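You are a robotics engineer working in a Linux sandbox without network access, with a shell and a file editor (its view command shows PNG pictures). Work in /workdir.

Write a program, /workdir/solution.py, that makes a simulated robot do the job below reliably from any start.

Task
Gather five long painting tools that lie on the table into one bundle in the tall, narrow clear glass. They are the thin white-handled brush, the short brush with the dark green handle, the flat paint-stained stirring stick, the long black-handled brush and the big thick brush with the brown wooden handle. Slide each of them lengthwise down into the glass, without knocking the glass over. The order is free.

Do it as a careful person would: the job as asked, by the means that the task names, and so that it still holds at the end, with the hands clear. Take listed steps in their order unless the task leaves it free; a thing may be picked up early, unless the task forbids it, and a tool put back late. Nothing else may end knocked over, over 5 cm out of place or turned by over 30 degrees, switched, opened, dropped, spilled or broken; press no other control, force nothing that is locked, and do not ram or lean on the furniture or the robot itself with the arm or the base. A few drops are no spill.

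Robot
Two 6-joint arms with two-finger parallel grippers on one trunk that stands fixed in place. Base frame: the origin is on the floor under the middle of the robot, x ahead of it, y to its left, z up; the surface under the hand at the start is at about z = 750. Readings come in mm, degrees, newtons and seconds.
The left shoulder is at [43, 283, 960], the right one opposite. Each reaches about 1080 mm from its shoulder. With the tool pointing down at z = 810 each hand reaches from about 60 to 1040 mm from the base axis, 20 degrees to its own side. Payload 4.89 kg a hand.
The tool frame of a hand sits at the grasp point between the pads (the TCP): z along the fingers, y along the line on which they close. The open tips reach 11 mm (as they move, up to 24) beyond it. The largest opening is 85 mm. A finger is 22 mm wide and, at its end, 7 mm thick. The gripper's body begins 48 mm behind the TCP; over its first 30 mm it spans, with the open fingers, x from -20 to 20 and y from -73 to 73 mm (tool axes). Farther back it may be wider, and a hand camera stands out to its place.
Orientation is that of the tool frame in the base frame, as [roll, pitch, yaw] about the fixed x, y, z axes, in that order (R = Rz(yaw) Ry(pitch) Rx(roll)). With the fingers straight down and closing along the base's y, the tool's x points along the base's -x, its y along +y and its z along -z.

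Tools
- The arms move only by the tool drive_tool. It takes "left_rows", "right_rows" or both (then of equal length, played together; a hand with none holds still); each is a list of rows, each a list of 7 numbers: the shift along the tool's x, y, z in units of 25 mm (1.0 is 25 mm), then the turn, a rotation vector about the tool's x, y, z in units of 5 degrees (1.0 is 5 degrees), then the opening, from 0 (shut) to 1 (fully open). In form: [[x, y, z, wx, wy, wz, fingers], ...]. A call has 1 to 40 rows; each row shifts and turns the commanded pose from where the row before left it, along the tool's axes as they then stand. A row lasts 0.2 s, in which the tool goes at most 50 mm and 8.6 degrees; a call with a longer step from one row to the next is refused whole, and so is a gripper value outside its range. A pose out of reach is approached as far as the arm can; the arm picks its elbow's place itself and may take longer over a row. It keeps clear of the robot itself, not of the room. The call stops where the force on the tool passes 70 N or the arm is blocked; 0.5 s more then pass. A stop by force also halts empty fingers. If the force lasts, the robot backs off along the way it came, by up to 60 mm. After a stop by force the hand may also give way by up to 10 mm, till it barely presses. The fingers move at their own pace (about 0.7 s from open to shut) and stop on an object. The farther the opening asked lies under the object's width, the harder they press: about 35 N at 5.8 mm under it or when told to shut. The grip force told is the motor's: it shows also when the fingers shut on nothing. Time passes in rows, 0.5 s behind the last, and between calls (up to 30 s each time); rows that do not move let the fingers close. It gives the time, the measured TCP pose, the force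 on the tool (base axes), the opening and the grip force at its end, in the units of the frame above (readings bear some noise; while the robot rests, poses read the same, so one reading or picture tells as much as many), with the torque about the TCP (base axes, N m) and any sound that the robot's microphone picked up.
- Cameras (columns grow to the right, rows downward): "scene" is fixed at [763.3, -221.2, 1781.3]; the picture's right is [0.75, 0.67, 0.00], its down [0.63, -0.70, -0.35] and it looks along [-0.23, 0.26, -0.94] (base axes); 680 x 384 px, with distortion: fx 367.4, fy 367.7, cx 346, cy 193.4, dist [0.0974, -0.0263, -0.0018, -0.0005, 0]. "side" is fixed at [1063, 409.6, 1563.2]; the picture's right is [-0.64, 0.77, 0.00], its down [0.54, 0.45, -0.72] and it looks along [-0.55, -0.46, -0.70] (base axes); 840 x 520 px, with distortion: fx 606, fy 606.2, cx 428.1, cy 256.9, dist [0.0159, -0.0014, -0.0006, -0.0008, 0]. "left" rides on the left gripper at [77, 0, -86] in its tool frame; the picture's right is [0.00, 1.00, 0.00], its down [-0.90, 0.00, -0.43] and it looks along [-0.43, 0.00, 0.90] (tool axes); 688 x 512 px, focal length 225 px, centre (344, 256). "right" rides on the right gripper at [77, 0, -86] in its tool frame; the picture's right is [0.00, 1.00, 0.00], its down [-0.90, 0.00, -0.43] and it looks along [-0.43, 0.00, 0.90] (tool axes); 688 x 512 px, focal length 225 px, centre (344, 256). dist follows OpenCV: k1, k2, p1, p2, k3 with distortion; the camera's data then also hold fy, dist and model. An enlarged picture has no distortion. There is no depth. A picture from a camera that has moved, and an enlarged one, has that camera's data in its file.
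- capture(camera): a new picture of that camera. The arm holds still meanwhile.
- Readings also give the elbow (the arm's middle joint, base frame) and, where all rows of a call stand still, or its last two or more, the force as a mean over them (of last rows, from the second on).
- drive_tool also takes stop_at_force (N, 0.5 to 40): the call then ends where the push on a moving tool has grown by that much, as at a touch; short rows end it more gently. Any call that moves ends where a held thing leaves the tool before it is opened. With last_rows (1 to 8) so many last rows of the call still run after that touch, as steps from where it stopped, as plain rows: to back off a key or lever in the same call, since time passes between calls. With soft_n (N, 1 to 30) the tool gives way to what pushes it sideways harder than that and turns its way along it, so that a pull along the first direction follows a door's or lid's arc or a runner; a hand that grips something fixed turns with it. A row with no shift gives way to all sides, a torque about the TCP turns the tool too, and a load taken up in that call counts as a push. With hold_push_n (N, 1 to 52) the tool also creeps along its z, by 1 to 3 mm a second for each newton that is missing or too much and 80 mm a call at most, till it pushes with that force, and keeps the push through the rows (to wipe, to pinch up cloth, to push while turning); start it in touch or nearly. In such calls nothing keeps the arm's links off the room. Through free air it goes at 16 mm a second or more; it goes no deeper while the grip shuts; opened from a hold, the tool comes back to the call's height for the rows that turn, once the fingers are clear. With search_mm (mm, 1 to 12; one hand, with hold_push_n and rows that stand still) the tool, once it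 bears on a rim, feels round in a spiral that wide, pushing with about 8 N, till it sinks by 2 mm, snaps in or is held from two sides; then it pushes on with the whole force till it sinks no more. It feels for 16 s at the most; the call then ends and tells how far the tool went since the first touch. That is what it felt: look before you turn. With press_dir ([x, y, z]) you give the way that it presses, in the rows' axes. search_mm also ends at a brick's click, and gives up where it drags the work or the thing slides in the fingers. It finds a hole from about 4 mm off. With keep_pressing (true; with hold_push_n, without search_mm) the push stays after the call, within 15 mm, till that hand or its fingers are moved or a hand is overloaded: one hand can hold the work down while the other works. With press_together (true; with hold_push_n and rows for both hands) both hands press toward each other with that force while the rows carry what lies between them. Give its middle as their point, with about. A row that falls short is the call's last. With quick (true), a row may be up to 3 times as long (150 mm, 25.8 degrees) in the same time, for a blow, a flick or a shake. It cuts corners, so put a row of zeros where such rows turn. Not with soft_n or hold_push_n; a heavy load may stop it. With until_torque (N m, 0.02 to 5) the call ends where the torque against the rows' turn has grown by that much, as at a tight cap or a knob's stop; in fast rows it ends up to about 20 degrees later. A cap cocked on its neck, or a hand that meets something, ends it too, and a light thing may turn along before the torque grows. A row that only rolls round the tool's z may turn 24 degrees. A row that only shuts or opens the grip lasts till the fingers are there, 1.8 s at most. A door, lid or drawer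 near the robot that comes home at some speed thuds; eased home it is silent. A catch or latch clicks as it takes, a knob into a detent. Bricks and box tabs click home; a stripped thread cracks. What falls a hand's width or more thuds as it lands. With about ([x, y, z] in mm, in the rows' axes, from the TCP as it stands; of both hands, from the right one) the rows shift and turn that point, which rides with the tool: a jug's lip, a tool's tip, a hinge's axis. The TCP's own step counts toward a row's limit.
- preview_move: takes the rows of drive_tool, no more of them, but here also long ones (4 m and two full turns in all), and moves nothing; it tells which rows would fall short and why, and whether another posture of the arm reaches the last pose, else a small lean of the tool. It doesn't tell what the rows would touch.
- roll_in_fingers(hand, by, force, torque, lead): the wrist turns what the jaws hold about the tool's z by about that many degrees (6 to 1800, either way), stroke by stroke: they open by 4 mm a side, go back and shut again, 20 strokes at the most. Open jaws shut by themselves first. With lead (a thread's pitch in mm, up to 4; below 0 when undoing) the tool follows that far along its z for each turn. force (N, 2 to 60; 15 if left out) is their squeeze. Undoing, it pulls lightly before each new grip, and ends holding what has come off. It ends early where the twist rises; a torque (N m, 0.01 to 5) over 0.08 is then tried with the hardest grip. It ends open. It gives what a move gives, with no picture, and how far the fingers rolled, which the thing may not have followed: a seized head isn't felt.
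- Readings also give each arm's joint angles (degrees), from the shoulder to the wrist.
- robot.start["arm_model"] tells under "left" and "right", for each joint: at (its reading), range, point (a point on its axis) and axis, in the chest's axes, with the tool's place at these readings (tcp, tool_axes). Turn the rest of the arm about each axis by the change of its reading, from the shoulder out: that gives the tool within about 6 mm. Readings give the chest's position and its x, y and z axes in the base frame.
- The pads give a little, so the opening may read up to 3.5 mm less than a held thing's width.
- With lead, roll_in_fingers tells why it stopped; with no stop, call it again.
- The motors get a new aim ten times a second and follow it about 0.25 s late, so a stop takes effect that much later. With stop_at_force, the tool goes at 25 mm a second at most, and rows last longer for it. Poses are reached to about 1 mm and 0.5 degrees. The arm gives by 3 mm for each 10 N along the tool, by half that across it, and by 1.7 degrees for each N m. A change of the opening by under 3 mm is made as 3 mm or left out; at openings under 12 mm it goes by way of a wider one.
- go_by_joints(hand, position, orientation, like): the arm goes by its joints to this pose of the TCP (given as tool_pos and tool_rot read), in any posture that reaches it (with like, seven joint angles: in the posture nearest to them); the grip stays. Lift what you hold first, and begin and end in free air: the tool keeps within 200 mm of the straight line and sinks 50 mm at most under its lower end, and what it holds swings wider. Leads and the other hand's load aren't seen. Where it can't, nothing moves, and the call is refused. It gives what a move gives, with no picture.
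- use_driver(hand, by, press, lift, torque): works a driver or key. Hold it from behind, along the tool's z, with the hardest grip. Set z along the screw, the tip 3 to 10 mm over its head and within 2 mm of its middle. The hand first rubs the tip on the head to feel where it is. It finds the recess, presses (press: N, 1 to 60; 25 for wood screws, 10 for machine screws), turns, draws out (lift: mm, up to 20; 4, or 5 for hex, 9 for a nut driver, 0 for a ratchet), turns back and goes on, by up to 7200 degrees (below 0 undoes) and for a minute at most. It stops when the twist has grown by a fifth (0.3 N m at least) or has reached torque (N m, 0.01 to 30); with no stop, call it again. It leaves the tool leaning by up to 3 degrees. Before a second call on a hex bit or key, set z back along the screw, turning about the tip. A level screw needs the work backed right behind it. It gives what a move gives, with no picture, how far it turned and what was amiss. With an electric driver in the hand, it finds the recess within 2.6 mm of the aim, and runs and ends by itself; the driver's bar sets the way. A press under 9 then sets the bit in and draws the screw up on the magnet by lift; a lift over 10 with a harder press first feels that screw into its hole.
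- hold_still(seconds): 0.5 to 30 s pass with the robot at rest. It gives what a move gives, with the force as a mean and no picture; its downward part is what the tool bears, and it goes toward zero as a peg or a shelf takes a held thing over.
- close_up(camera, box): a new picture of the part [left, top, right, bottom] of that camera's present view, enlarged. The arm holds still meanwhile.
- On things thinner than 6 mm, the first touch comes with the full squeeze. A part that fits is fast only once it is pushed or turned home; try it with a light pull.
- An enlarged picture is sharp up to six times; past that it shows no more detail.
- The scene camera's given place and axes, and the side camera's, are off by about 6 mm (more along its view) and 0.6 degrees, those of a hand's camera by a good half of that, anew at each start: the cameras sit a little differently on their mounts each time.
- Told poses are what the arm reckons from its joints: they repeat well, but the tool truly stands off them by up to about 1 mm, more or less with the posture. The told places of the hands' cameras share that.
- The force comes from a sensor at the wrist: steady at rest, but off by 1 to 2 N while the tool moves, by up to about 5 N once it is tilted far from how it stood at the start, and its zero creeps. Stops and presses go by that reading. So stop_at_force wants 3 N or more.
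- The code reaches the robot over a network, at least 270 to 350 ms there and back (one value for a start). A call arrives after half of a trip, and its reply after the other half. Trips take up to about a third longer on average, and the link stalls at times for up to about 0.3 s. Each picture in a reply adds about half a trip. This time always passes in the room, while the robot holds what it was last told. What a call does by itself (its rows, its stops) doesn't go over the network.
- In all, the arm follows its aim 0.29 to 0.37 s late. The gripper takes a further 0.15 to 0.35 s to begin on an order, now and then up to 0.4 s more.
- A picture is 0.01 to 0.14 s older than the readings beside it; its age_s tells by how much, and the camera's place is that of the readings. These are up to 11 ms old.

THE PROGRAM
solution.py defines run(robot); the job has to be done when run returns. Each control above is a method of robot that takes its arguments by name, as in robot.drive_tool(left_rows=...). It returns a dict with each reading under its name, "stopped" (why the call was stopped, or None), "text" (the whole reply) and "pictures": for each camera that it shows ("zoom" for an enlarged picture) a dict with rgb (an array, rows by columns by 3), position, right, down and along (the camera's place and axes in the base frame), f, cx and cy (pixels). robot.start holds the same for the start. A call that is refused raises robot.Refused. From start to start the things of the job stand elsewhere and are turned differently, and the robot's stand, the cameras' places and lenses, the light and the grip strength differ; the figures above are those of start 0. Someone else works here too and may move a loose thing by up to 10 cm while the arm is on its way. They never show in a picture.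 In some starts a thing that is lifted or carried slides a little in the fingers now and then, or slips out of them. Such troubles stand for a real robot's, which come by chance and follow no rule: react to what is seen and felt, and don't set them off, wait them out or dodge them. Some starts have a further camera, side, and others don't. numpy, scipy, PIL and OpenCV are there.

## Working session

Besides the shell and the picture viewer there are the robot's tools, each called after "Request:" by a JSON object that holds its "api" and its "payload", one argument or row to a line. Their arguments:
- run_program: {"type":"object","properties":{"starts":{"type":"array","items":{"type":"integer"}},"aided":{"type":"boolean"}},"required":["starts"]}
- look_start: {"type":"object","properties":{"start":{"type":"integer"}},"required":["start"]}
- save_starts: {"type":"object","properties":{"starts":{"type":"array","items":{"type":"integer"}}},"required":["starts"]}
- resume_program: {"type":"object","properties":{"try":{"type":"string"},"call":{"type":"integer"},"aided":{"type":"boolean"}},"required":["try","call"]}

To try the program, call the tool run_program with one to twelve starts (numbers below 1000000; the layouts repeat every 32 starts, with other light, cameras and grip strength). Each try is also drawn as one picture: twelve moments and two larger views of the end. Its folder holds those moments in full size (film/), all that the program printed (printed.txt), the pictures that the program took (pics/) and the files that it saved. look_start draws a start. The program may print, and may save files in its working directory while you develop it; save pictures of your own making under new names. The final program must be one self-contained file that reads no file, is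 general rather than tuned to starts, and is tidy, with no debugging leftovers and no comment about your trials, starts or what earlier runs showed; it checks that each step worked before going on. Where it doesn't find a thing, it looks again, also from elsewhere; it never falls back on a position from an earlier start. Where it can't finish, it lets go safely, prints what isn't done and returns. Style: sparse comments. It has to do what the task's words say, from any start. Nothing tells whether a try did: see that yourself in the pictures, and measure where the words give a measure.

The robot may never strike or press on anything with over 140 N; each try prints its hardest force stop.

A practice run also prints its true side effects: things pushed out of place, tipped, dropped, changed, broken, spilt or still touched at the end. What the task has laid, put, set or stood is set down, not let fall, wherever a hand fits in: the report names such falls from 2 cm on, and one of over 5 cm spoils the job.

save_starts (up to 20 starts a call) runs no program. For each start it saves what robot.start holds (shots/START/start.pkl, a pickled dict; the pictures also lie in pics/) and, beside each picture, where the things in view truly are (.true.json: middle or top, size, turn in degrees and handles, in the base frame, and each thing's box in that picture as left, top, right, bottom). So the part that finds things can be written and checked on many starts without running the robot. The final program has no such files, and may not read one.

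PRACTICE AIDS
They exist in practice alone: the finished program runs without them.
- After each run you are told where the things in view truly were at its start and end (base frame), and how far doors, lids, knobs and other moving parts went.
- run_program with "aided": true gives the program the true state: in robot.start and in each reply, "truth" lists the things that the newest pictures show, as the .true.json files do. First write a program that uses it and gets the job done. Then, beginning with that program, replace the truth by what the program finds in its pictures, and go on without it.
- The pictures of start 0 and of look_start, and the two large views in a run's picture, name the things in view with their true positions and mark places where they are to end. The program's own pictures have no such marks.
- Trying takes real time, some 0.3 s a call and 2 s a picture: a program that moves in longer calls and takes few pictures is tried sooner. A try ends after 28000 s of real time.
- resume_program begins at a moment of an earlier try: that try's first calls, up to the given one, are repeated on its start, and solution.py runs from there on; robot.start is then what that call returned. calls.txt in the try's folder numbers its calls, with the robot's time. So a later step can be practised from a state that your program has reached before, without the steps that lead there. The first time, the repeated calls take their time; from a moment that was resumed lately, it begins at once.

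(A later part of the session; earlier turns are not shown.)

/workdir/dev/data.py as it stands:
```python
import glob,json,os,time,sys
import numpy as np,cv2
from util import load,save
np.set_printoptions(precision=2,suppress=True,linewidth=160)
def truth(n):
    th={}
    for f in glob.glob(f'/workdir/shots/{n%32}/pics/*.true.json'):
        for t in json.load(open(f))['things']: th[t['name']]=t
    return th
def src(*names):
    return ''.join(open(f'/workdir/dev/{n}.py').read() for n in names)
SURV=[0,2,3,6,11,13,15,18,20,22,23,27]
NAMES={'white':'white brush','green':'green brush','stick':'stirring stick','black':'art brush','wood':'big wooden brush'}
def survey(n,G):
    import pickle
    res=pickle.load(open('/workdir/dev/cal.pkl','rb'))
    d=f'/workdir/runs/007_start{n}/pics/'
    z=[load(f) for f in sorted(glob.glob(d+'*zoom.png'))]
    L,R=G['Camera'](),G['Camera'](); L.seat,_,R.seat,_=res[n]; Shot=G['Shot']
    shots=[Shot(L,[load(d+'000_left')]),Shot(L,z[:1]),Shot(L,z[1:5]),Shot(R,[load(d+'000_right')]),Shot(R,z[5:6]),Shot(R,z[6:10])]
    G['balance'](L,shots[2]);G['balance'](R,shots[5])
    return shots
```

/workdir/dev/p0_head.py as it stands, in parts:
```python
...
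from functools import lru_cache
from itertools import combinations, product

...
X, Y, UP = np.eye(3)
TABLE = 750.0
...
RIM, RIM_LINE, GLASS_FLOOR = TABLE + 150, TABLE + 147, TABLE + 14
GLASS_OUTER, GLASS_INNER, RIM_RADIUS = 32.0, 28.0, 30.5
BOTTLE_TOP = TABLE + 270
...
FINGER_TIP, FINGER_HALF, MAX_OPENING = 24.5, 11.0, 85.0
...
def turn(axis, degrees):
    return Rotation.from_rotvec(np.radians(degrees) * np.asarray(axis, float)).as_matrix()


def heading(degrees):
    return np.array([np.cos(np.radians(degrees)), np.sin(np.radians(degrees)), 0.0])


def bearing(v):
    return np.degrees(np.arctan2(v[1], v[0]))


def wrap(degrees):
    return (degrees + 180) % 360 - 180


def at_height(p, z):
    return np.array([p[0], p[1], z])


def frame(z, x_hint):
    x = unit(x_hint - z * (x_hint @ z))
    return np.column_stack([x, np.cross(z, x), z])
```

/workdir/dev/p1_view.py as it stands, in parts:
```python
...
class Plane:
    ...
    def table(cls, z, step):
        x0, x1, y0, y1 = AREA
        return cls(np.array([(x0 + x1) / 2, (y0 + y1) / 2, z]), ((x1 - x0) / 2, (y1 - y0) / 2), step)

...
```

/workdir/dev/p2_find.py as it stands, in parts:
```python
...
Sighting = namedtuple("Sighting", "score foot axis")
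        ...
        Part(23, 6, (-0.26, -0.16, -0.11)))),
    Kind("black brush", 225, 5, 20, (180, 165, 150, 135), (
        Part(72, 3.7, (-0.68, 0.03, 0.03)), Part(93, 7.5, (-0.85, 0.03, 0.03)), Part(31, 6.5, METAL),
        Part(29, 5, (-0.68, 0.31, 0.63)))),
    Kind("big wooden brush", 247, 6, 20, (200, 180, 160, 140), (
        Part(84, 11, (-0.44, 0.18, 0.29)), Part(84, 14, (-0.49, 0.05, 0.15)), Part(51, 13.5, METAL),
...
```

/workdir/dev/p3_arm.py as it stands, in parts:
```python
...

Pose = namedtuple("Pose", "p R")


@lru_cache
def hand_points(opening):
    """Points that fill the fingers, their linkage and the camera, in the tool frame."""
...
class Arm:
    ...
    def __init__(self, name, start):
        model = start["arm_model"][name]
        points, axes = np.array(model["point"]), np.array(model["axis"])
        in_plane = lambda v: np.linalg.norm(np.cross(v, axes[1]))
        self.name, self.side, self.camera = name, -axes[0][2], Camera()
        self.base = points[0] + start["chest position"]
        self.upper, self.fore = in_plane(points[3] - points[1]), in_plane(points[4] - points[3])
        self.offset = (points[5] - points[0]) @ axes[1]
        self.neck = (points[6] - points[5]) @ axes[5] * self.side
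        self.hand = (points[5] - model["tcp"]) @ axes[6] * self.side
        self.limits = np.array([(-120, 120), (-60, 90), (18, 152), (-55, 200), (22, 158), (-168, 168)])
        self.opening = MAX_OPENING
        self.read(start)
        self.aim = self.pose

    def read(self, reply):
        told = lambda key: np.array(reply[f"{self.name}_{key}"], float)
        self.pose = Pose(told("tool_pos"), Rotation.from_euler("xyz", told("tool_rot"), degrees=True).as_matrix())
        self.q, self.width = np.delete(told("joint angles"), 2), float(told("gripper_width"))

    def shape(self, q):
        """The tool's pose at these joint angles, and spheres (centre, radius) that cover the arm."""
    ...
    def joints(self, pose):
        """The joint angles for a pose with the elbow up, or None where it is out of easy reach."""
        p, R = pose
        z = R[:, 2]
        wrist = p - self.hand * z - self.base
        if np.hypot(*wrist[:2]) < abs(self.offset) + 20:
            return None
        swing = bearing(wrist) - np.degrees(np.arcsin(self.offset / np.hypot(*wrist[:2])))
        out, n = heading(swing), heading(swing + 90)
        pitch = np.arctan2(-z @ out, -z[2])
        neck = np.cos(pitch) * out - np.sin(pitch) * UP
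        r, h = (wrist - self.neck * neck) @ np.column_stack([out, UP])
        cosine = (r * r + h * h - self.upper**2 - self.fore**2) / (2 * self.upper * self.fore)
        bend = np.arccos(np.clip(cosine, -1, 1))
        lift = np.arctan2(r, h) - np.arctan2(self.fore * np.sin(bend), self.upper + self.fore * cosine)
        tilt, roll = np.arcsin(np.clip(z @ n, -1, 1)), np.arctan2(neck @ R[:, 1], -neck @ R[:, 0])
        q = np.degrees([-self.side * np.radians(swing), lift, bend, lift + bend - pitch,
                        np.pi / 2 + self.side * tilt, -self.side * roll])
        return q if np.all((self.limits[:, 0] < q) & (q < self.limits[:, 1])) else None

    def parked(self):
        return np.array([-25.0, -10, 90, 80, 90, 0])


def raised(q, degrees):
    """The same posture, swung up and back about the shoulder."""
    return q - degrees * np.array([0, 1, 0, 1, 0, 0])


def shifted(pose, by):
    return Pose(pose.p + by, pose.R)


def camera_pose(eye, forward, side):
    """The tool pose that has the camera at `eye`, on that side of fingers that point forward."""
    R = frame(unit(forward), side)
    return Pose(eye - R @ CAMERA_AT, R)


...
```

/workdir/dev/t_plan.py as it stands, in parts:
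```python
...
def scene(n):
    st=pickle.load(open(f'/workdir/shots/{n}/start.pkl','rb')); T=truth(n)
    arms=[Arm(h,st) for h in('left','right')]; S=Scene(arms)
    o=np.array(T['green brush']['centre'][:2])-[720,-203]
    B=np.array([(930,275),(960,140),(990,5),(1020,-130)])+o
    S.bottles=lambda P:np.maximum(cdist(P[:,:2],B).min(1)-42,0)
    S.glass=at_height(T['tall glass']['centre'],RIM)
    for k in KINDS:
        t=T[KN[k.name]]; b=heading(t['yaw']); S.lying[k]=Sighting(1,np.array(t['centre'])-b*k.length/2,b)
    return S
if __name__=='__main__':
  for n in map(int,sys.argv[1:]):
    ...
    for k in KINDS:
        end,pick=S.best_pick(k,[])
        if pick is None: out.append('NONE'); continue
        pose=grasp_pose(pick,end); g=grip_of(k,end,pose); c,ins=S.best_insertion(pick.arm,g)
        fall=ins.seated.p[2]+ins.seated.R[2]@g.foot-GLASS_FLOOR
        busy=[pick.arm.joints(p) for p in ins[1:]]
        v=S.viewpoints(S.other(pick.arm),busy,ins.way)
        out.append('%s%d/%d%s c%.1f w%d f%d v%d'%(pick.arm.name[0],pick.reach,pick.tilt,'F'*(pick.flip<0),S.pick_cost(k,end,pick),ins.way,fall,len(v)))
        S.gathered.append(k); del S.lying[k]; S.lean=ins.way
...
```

```bash
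cd /workdir/dev; python - <<'E'
s=open('p3_arm.py').read()
s=s.replace("(-55, 200)","(-55, 235)")
s=s.replace('''    def parked(self):
        return np.array([-25.0, -10, 90, 80, 90, 0])


''','\n').replace('Pose = namedtuple("Pose", "p R")\n','Pose = namedtuple("Pose", "p R")\nPARKED = np.array([-25.0, -10, 90, 80, 90, 0])\n').replace("else None\n\n\n\n","else None\n\n\n")
open('p3_arm.py','w').write(s)
s=open('p2_find.py').read()
s=s.replace("(200, 180, 160, 140)","(200, 216, 180, 160, 140)").replace("(180, 165, 150, 135)","(180, 194, 165, 150, 135)")
open('p2_find.py','w').write(s)
E
cat > p4_plan.py <<'E'


# ---------------------------------------------------------------- planning

# A grip is a tool's foot and axis in the frame of the hand that holds it.
Grip = namedtuple("Grip", "kind foot axis")
Pick = namedtuple("Pick", "arm reach tilt flip")
Insertion = namedtuple("Insertion", "way above entry inside seated")
Plan = namedtuple("Plan", "cost seen pick spot")
NO_PLAN = Plan(np.inf, None, None, None)
ENTRY, LOOK_HEIGHT, BACK_OFF, AWKWARD = 16.0, 100.0, 60.0, 14.0


def cheapest(*options):
    return min(options, key=lambda option: option[0])


def axis_points(kind, placed, count=20):
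    return placed.foot + np.outer(np.linspace(0, kind.length, count), placed.axis)


def grasp_pose(pick, seen):
    """Fingertips on the table round the tool, the hand leaning over towards its head."""
    c, s, _ = heading(pick.tilt)
    z, x = -c * UP - s * seen.axis, s * UP - c * seen.axis
    corner = at_height(seen.foot + pick.reach * seen.axis, TABLE)
    return Pose(corner - FINGER_TIP * z + FINGER_HALF * np.sign(pick.tilt) * x, frame(z, pick.flip * x))


def grip_of(kind, seen, pose):
    return Grip(kind, (seen.foot - pose.p) @ pose.R, seen.axis @ pose.R)


def opening_for(kind):
    return 1.4 * max(part.width for part in kind.parts[:3]) + 9


def standing_pose(grip, foot, way, lean):
    """The hand's pose that stands the held tool on `foot`, leaning away from the hand."""
    c, s, _ = heading(lean)
    R = frame(c * UP + s * way, way) @ frame(grip.axis, np.eye(3)[2]).T
    return Pose(foot - R @ grip.foot, R)


def sphere_gap(a, b):
    return (cdist(a[:, :3], b[:, :3]) - a[:, 3:] - b[:, 3]).min()


class Scene:
    """What is known of the table, and the moves that fit in."""

    def __init__(self, arms):
        self.arms, self.glass, self.bottles = arms, None, None
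        self.lying, self.gathered, self.lean, self.work_area = {}, [], None, []

    def other(self, arm):
        return self.arms[arm is self.arms[0]]

    def top(self):
        return max([RIM] + [GLASS_FLOOR + kind.length for kind in self.gathered])

    def body(self, arm, q, opening, grip=None):
        """Spheres for the arm's links, and for its hand with what it holds."""
        (p, R), links = arm.shape(q)
        hand = np.pad(hand_points(round(opening)), ((0, 0), (0, 1)))
        if grip:
            hand = np.vstack([hand, np.c_[axis_points(grip.kind, grip, 60), np.full(60, 7)]])
        return links, np.c_[p + hand[:, :3] @ R.T, hand[:, 3]]

    def apart(self, arm, q, other_q, grip=None):
        """The gap between the arms."""
        return sphere_gap(*(np.vstack([links, hand[::-12] + [0, 0, 0, 15]]) for links, hand in
                            (self.body(arm, q, 50, grip), self.body(self.other(arm), other_q, 50))))

    def clearance(self, arm, q, opening, grip=None, at_mouth=False):
        """The least gap from the hand to its own arm, and from both to the things on the table."""
        if q is None:
            return -np.inf
        links, hand = self.body(arm, q, opening, grip)
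        points, radii = np.vstack([links, hand])[:, :3], np.r_[links[:, 3], hand[:, 3]]
        gap = lambda aside, top: (np.hypot(np.maximum(aside, 0), np.maximum(points[:, 2] - top, 0)) - radii).min()
        gaps = [4 * (links[:, 2] - links[:, 3] - TABLE - 50).min(), 4 * (sphere_gap(links[:13], hand[::-6]) - 10)]
        if self.glass is not None:
            off = np.hypot(*(points - self.glass)[:, :2].T)
            gaps.append(gap(np.maximum(off - GLASS_OUTER, (GLASS_INNER - off) * at_mouth), RIM))
            if self.top() > RIM + 20 and not at_mouth:
                gaps.append(gap(off - GLASS_OUTER - 0.3 * np.clip(points[:, 2] - RIM, 0, 100), self.top()))
        if self.bottles is not None:
            gaps.append(gap(self.bottles(points) - 12 * (1 + (points[:, 2] > TABLE + 200)), BOTTLE_TOP))
        return min(gaps)

    def tool_gap(self, kind, points):
        others = [axis_points(other, seen, 80) for other, seen in self.lying.items() if other is not kind]
        return cdist(points, np.vstack(others)).min() if others else np.inf

    def insertion(self, arm, grip, way):
        """Poses that take the foot down the near side of the glass as far as the fingers allow."""
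        u = heading(way)
        foot = lambda z: at_height(self.glass - ENTRY * u, z)
        fits = lambda pose: self.clearance(arm, arm.joints(pose), opening_for(grip.kind), at_mouth=True) > 3.5
        upright = [standing_pose(grip, foot(z), u, 0) for z in (self.top() + 50, RIM + 20, RIM - 30)]
        if all(map(fits, upright)):
            for z in np.arange(GLASS_FLOOR + 10, RIM - 50, 2):
                lean = min(20, np.degrees(np.arctan2(ENTRY + 20 - 4 * len(self.gathered), RIM - z)))
                seated = standing_pose(grip, foot(z), u, lean)
                if fits(seated) and fits(shifted(seated, -BACK_OFF * seated.R[:, 2])):
                    return Insertion(way, *upright, seated)
        return None

    def best_insertion(self, arm, grip):
        """The cost and poses of the insertion that is easiest and keeps the bundle together."""
        straight = bearing(self.glass - arm.base)
        wanted = straight / 2 if self.lean is None else self.lean
        best = (np.inf, None)
        for way in wanted + np.array(sorted(range(-90, 91, 10), key=abs)):
            cost = abs(way - wanted) / 15 + max(0, abs(wrap(way - straight)) - 35) / 10
            if cost < best[0] and (insertion := self.insertion(arm, grip, way)):
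                fall = insertion.seated.p[2] + insertion.seated.R[2] @ grip.foot - GLASS_FLOOR
                cost += max(0, fall - 15) / 10 + 20 * (fall > 45)
                if cost < best[0] and self.viewpoints(self.other(arm), insertion[1:], way):
                    best = (cost, insertion)
        return best

    def grasp_cost(self, kind, seen, pick):
        pose, arm, opening = grasp_pose(pick, seen), pick.arm, opening_for(kind)
        qs = [arm.joints(shifted(pose, h * UP)) for h in (0, LOOK_HEIGHT / 2, LOOK_HEIGHT)]
        room = min(self.clearance(arm, q, opening) for q in qs)
        if room < 6 or self.apart(arm, qs[0], PARKED) < 40:
            return np.inf
        crowding = max(0, 8 - self.tool_gap(kind, pose.p + hand_points(round(opening))[:260] @ pose.R.T))
        return max(0, 35 - room) / 4 + crowding + max(0, 50 - qs[-1][2]) / 10 + (pick.flip < 0)

    def direct_plan(self, kind, seen, tried=()):
        """The grasp with which the tool goes straight into the glass."""
        ends = [seen] + [Sighting(seen.score, seen.foot + kind.length * seen.axis, -seen.axis)] * (len(kind.parts) == 1)
        plans = [Plan(self.grasp_cost(kind, end, pick) + abs(kind.grips[0] - pick.reach) / 12
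                      + abs(pick.tilt - kind.tilt) / 8 + 3 * tried.count(pick), end, pick, None)
                 for end in ends for pick in starmap(Pick, product(self.arms, kind.grips, (30, 20, 10, 0), (1, -1)))]
        best = NO_PLAN
        for plan in sorted(plans, key=lambda plan: plan.cost):
            if plan.cost < best.cost:
                grip = grip_of(kind, plan.seen, grasp_pose(plan.pick, plan.seen))
                best = cheapest(best, plan._replace(cost=plan.cost + self.best_insertion(plan.pick.arm, grip)[0]))
        return best

    def free_spots(self, kind):
        """Places for a tool among those where the tools lay, the roomiest first."""
        hull, spots = cv2.convexHull(np.float32(self.work_area)[:, :2].copy()), []
        middle = at_height(np.mean(self.work_area, axis=0), TABLE + kind.height)
        for dx, dy, angle in product(range(-150, 151, 50), range(-200, 201, 50), range(0, 360, 30)):
            spot = Sighting(1.0, middle + [dx, dy, 0] - heading(angle) * kind.length / 2, heading(angle))
            line = axis_points(kind, spot)
            inside = min(cv2.pointPolygonTest(hull, tuple(end[:2]), True) for end in line[[0, -1]])
            room = min(np.hypot(*(line - self.glass)[:, :2].T).min() - 90, self.tool_gap(kind, line) - 30)
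            if room > 0:
                spots.append((np.hypot(dx, dy) / 10 - min(room, 60) - 2 * min(inside, 0), spot))
        return [spot for _, spot in sorted(spots, key=lambda s: s[0])]

    def detour_plan(self, kind, seen, tried=()):
        """Any grasp, and a spot to lay the tool on from which it goes in well."""
        picks = starmap(Pick, product(self.arms, np.arange(15, kind.grips[0], 20), (0, 20, -20, 35, -35), (1, -1)))
        plans = [Plan(self.grasp_cost(kind, seen, pick) + abs(pick.reach - 0.55 * kind.length) / 25
                      + abs(pick.tilt) / 15 + 3 * tried.count(pick), seen, pick, None) for pick in picks]
        plans = sorted((plan for plan in plans if plan.cost < np.inf), key=lambda plan: plan.cost)
        for plan, spot in product(plans[:6], self.free_spots(kind)[:80] if plans else []):
            if self.grasp_cost(kind, spot, plan.pick) < 2 and self.direct_plan(kind, spot).cost < AWKWARD - 4:
                return plan._replace(cost=plan.cost + AWKWARD - 4, spot=spot)
        return NO_PLAN

    def plan(self, kind, tried=()):
        plan = self.direct_plan(kind, self.lying[kind], tried)
        return plan if plan.cost < AWKWARD else cheapest(plan, self.detour_plan(kind, self.lying[kind], tried))

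    def route(self, arm, goal, grip=None):
        """Joint angles that lead to the goal, high over the table and clear of the other arm."""
        best, other = (np.inf, None), self.other(arm)
        ups = [[raised(arm.q, a), raised(goal, b)] for a, b in product((0, 12, 28), repeat=2)]
        for vias in ups + [[raised(arm.q, 20), PARKED, raised(goal, 20)]]:
            corners = [arm.q, *vias, goal]
            path = np.vstack([np.linspace(a, b, int(np.abs((b - a) * [2, 2, 2, 1, 1, 1]).max() / 5) + 2)[1:]
                              for a, b in zip(corners, corners[1:]) if np.any(a != b)] or [goal])
            if len(path) >= best[0]:
                continue
            gaps = np.array([min(self.clearance(arm, q, arm.opening, grip), 3 * (self.apart(arm, q, other.q, grip) - 25))
                             for q in [arm.q, *path]])
            if gaps.min() >= min(20, gaps[0] - 3, max(gaps[-1] - 3, 0)):
                best = cheapest(best, (len(path) + np.maximum(120 - gaps, 0).sum() / 20, path))
        return best[1]

    def viewpoints(self, watcher, poses, way=None):
        """Postures from which the glass is seen past the other arm in these poses, the best first."""
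        worker, found = self.other(watcher), []
        busy = [worker.joints(pose) for pose in poses]
        links = np.vstack([worker.shape(q)[1] for q in busy])
        for angle, (aside, high) in product(range(0, 360, 15), ((300, 330), (380, 400), (220, 330))):
            side_on = 1 if way is None else abs(heading(angle - way)[1])
            eye = self.glass + aside * heading(angle) + high * UP
            q = watcher.joints(camera_pose(eye, self.glass + 70 * UP - eye, watcher.base - eye))
            if q is None or side_on < 0.55 or min(self.apart(worker, b, q) for b in busy) < 45:
                continue
            hidden = max(0, 50 - sphere_gap(np.c_[np.linspace(eye, self.glass, 12), np.zeros(12)], links))
            found.append((6 * (1 - side_on) + hidden / 10 + abs(aside - 300) / 100
                          + min(1.5, np.abs(q - watcher.q).max() / 5) + abs(q[4] - 90) / 60, q))
        return [q for _, q in sorted(found, key=lambda f: f[0])]
E
sed -i 's/import combinations, product/import combinations, product, starmap/' p0_head.py
python - <<'E'
s=open('t_plan.py').read()
s=s.replace("    return S\n","    S.work_area=[p for k,v in S.lying.items() for p in axis_points(k,v,2)]\n    return S\n")
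s=s.replace("""        end,pick=S.best_pick(k,[])
        if pick is None: out.append('NONE'); continue
""","""        pl=S.plan(k)
        if pl.spot:
            pick=pl.pick; out.append('MOVE %s%d/%d c%.1f -> %s %d'%(pick.arm.name[0],pick.reach,pick.tilt,pl.cost,np.int32(pl.spot.foot+pl.spot.axis*k.length/2)[:2],bearing(pl.spot.axis))); S.lying[k]=pl.spot; pl=S.plan(k)
        _,end,pick,_=pl
        if pick is None: out.append('NONE'); continue
""").replace("S.viewpoints(S.other(pick.arm),busy,ins.way)","S.viewpoints(S.other(pick.arm),ins[1:],ins.way)").replace("S.pick_cost(k,end,pick)","pl.cost")
open('t_plan.py','w').write(s)
E
python t_plan.py $(seq 0 15) > /tmp/a.txt & python t_plan.py $(seq 16 31) > /tmp/b.txt; wait; cat /tmp/a.txt /tmp/b.txt
```

```text
0 | r106/20 c5.5 w19 f44 v18 | r138/20 c0.5 w19 f20 v16 | r154/20 c0.1 w19 f10 v15 | r180/20 c0.0 w19 f10 v12 | r200/20 c0.0 w19 f10 v12 | 8
1 | r106/30 c5.5 w27 f42 v18 | l138/20 c1.8 w17 f20 v13 | r154/20 c0.2 w17 f10 v16 | r194/20 c1.4 w17 f10 v14 | r200/20 c0.2 w17 f10 v14 | 9
2 | r106/20 c5.5 w27 f44 v17 | r138/10 c1.9 w27 f22 v16 | r154/20 c0.5 w27 f10 v14 | l180/20 c2.0 w-2 f10 v14 | l200/20 c0.0 w-2 f10 v15 | 12
3 | r106/20 c5.5 w17 f44 v12 | r138/20 c0.5 w17 f20 v11 | r154/20 c0.1 w17 f10 v10 | r180/20 c1.1 w17 f10 v9 | r200/0 c4.0 w17 f10 v9 | 7
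4 | r106/20 c5.5 w19 f44 v16 | l138/20 c1.2 w9 f20 v11 | r154/20 c0.1 w9 f10 v12 | l180/20 c0.0 w9 f10 v7 | r216/10 c4.3 w9 f10 v10 | 7
5 | r106/20 c5.5 w19 f44 v16 | r138/20 c0.5 w19 f20 v14 | r154/20 c0.5 w19 f10 v13 | l180/20 c0.7 w9 f10 v7 | l216/30F c3.7 w9 f10 v7 | 8
6 | r106/30 c4.9 w18 f42 v18 | r138/20 c0.5 w18 f20 v17 | r154/20 c0.0 w18 f10 v17 | r180/20 c0.0 w18 f10 v14 | l200/20 c2.0 w-1 f10 v13 | 8
7 | r106/30 c5.5 w14 f42 v16 | r138/20 c0.5 w14 f20 v16 | r154/20 c0.0 w14 f10 v14 | r180/20 c0.0 w14 f10 v12 | l200/20 c2.0 w-15 f10 v13 | 10
8 | r106/30 c5.5 w25 f42 v20 | r138/20 c0.5 w25 f20 v18 | r154/20 c0.0 w25 f10 v17 | r180/20 c0.0 w25 f10 v14 | l200/20 c0.8 w15 f10 v9 | 8
9 | r106/30 c5.5 w16 f42 v11 | r138/20 c0.5 w16 f20 v11 | r154/20 c0.0 w16 f10 v10 | r180/20 c0.0 w16 f10 v8 | r200/20 c0.0 w16 f10 v8 | 7
10 | r106/30 c5.5 w17 f42 v12 | r138/20 c0.5 w17 f20 v11 | r154/20 c0.0 w17 f10 v10 | r180/20 c0.0 w17 f10 v9 | r200/20 c0.0 w17 f10 v9 | 6
11 | r106/30 c4.9 w25 f42 v19 | r138/20 c0.5 w25 f20 v20 | r154/20 c0.0 w25 f10 v18 | r180/10 c2.0 w25 f10 v15 | r200/20 c0.0 w25 f10 v15 | 9
12 | r106/20 c5.5 w15 f44 v12 | l138/20 c1.2 w5 f20 v8 | r154/20 c0.1 w5 f10 v9 | l180/20 c0.0 w5 f10 v6 | l200/20 c0.0 w5 f10 v5 | 7
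13 | r106/20 c7.1 w20 f44 v14 | r138/20 c0.5 w20 f20 v13 | r154/10 c2.0 w20 f10 v13 | r180/20 c0.0 w20 f10 v10 | MOVE r135/-20 c13.5 -> [683  66] 150 | r200/20 c0.0 w20 f10 v10 | 8
14 | r106/30 c4.9 w22 f42 v20 | r138/20 c0.5 w22 f20 v21 | r154/20 c0.0 w22 f10 v20 | r180/10 c1.2 w22 f10 v17 | r200/20F c1.7 w12 f10 v15 | 8
15 | r106/20 c5.5 w19 f44 v13 | l138/20 c0.5 w19 f20 v4 | r154/20 c0.5 w19 f10 v11 | r180/20 c0.0 w19 f10 v9 | r200/20 c0.0 w19 f10 v9 | 7
16 | r106/30 c4.9 w16 f42 v12 | r138/20 c0.9 w16 f20 v12 | r154/20 c0.0 w16 f10 v11 | l180/20 c0.7 w6 f10 v7 | l200/20 c0.0 w6 f10 v6 | 7
17 | r106/30 c4.9 w29 f42 v16 | r138/20 c0.5 w29 f20 v15 | r154/20 c0.0 w29 f10 v14 | r180/0 c2.5 w29 f10 v14 | r200/0 c4.0 w29 f10 v12 | 8
18 | r106/20 c7.1 w24 f44 v22 | r138/20 c0.9 w24 f20 v19 | r154/10 c2.1 w24 f10 v18 | r180/20 c0.1 w24 f10 v15 | l140/10 c11.6 w14 f20 v11 | 7
19 | r106/20 c5.5 w21 f44 v17 | r138/20 c0.5 w21 f20 v15 | r154/20 c0.5 w21 f10 v13 | r180/10 c1.2 w21 f10 v11 | r200/20 c0.0 w21 f10 v11 | 7
20 | r106/20 c6.6 w22 f44 v19 | l138/20 c1.2 w12 f20 v8 | r154/10 c1.6 w12 f10 v14 | l180/20 c0.3 w12 f10 v6 | NONE | 5
21 | r106/20 c5.5 w27 f44 v19 | l138/20 c2.0 w7 f20 v14 | r154/20 c1.0 w17 f10 v16 | l180/20 c0.9 w7 f10 v12 | l200/20 c0.9 w7 f10 v12 | 11
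22 | r106/20 c5.5 w19 f44 v17 | l138/20 c1.8 w0 f20 v13 | r154/20 c0.5 w0 f10 v12 | l180/20 c0.0 w0 f10 v11 | l200/30F c2.4 w0 f10 v10 | 9
23 | r106/30 c4.9 w26 f42 v21 | l138/20 c1.2 w16 f20 v11 | r154/20 c0.1 w16 f10 v18 | MOVE l95/-35 c13.5 -> [417 173] 90 | l180/20 c0.0 w16 f10 v9 | l200/20 c0.0 w16 f10 v8 | 8
24 | r106/20 c5.5 w19 f44 v18 | l138/20 c1.8 w0 f20 v13 | r154/20 c1.0 w0 f10 v12 | MOVE r115/0 c10.4 -> [454 261] 59 | l180/20 c0.0 w0 f10 v11 | r216/30 c9.4 w0 f10 v11 | 13
25 | r106/20 c6.2 w20 f44 v14 | r138/20 c0.5 w20 f20 v12 | r154/10 c1.2 w20 f10 v13 | r180/20 c0.0 w20 f10 v10 | r200/10 c2.3 w20 f10 v10 | 8
26 | r106/30 c4.9 w20 f42 v14 | r138/20 c0.5 w20 f20 v13 | r154/20 c0.0 w20 f10 v13 | r180/20 c0.0 w20 f10 v11 | r200/20 c0.0 w20 f10 v11 | 8
27 | r106/20 c6.6 w11 f44 v10 | l138/20 c1.2 w1 f20 v8 | r154/20 c3.0 w1 f10 v6 | l180/20 c0.0 w1 f10 v6 | l140/0 c11.3 w1 f22 v6 | 7
28 | r106/20 c5.5 w17 f44 v12 | l138/20 c1.1 w17 f20 v5 | r154/20 c0.1 w17 f10 v10 | r180/20 c0.0 w17 f10 v9 | r200/20 c0.0 w17 f10 v8 | 8
29 | r106/20 c7.1 w23 f44 v21 | l138/20 c1.8 w3 f20 v15 | r154/10 c2.7 w13 f10 v17 | l180/20 c0.8 w3 f10 v11 | l200/20 c0.0 w3 f10 v11 | 10
30 | r106/20 c5.5 w22 f44 v17 | r138/30 c3.0 w22 f16 v13 | r154/20 c0.1 w22 f10 v13 | r180/20 c0.0 w22 f10 v11 | r200/20 c0.0 w22 f10 v11 | 7
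31 | r106/20 c5.5 w21 f44 v17 | r138/20 c0.5 w21 f20 v16 | r154/20 c0.1 w21 f10 v14 | l180/20 c0.5 w21 f10 v6 | l200/20 c0.5 w21 f10 v6 | 8
```

```bash
cd /workdir/dev; python - <<'E'
s=open('p4_plan.py').read()
s=s.replace('"arm reach tilt flip"','"arm reach tilt roll flip"')
a=s.index('def grasp_pose'); b=s.index('def grip_of')
s=s[:a]+'''def opening_for(kind):
    return 1.4 * max(part.width for part in kind.parts[:3]) + 9


def grasp_pose(kind, pick, seen):
    """Fingertips on the table round the tool; the hand tilts towards its head and rolls aside."""
    roll = 2.1 * kind.height * pick.roll
    up = turn(seen.axis, roll) @ UP
    c, s, _ = heading(pick.tilt)
    z, x = -c * up - s * seen.axis, s * up - c * seen.axis
    depth = kind.height - (opening_for(kind) / 2 + 6.5) * abs(heading(roll)[1])
    corner = at_height(seen.foot, TABLE + kind.height) + pick.reach * seen.axis - depth * up
    return Pose(corner - FINGER_TIP * z + FINGER_HALF * np.sign(pick.tilt) * x, frame(z, pick.flip * x))


'''+s[b:]
a=s.index('def opening_for',s.index('def grip_of')); b=s.index('def standing_pose')
s=s[:a]+s[b:]
s=s.replace("grasp_pose(pick, seen), pick.arm","grasp_pose(kind, pick, seen), pick.arm").replace("grasp_pose(plan.pick, plan.seen)","grasp_pose(kind, plan.pick, plan.seen)")
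s=s.replace("/ 10 + (pick.flip < 0)","/ 10 + (pick.flip < 0) + 3 * abs(pick.roll)")
s=s.replace("(30, 20, 10, 0), (1, -1))","(30, 20, 10, 0), (0, 1, -1), (1, -1))").replace("(0, 20, -20, 35, -35), (1, -1))","(0, 20, -20, 35, -35), (0, 1, -1), (1, -1))")
open('p4_plan.py','w').write(s)
s=open('t_plan.py').read()
s=s.replace("grasp_pose(pick,end)","grasp_pose(k,pick,end)").replace("'F'*(pick.flip<0)","'F'*(pick.flip<0)+'R'*(pick.roll!=0)")
open('t_plan.py','w').write(s)
E
python t_plan.py 3 4 5 13 17 18 > /tmp/a.txt & python t_plan.py 20 23 24 27 29 25 > /tmp/b.txt; wait; cat /tmp/a.txt /tmp/b.txt
```

```text
3 | r106/20 c5.5 w17 f44 v12 | r138/20 c0.5 w17 f20 v11 | r154/20 c0.1 w17 f10 v10 | r180/20 c1.1 w17 f10 v9 | r200/0 c4.0 w17 f10 v9 | 11
4 | r106/20 c5.5 w19 f44 v16 | l138/20 c1.2 w9 f20 v11 | r154/20 c0.1 w9 f10 v12 | l180/20 c0.0 w9 f10 v7 | r200/20R c3.9 w9 f10 v10 | 12
5 | r106/20 c5.5 w19 f44 v16 | r138/20 c0.5 w19 f20 v14 | r154/20 c0.5 w19 f10 v13 | l180/20 c0.7 w9 f10 v7 | l216/30F c3.7 w9 f10 v7 | 13
13 | r106/20 c7.1 w20 f44 v14 | r138/20 c0.5 w20 f20 v13 | r154/10 c2.0 w20 f10 v13 | r180/20 c0.0 w20 f10 v10 | r200/0R c8.2 w20 f10 v10 | 13
17 | r106/30 c4.9 w29 f42 v16 | r138/20 c0.5 w29 f20 v15 | r154/20 c0.0 w29 f10 v14 | r180/0 c2.5 w29 f10 v14 | r200/0 c4.0 w29 f10 v12 | 10
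18 | r106/20 c7.1 w24 f44 v22 | r138/20 c0.9 w24 f20 v19 | r154/10 c2.1 w24 f10 v18 | r180/20 c0.1 w24 f10 v15 | r200/20R c4.7 w24 f10 v15 | 13
20 | r106/20 c6.6 w22 f44 v19 | l138/20 c1.2 w12 f20 v8 | r154/10 c1.6 w12 f10 v14 | l180/20 c0.3 w12 f10 v6 | r200/10R c5.4 w12 f10 v11 | 9
23 | r106/30 c4.9 w26 f42 v21 | l138/20 c1.2 w16 f20 v11 | r154/20 c0.1 w16 f10 v18 | r180/30FR c5.4 w16 f10 v14 | l200/20 c0.0 w16 f10 v8 | 12
24 | r106/20 c5.5 w19 f44 v18 | l138/20 c1.8 w0 f20 v13 | r154/20 c1.0 w0 f10 v12 | r135/10R c9.2 w0 f22 v13 | r216/30 c9.4 w0 f10 v11 | 16
27 | r106/20 c6.6 w11 f44 v10 | l138/20 c1.2 w1 f20 v8 | r154/20 c3.0 w1 f10 v6 | l180/20 c0.0 w1 f10 v6 | l140/0 c11.3 w1 f22 v6 | 10
29 | r106/20 c7.1 w23 f44 v21 | l138/20 c1.8 w3 f20 v15 | r154/10 c2.7 w13 f10 v17 | l180/20 c0.8 w3 f10 v11 | l200/20 c0.0 w3 f10 v11 | 14
25 | r106/20 c6.2 w20 f44 v14 | r138/20 c0.5 w20 f20 v12 | r154/10 c1.2 w20 f10 v13 | r180/20 c0.0 w20 f10 v10 | r200/10 c2.3 w20 f10 v10 | 12
```

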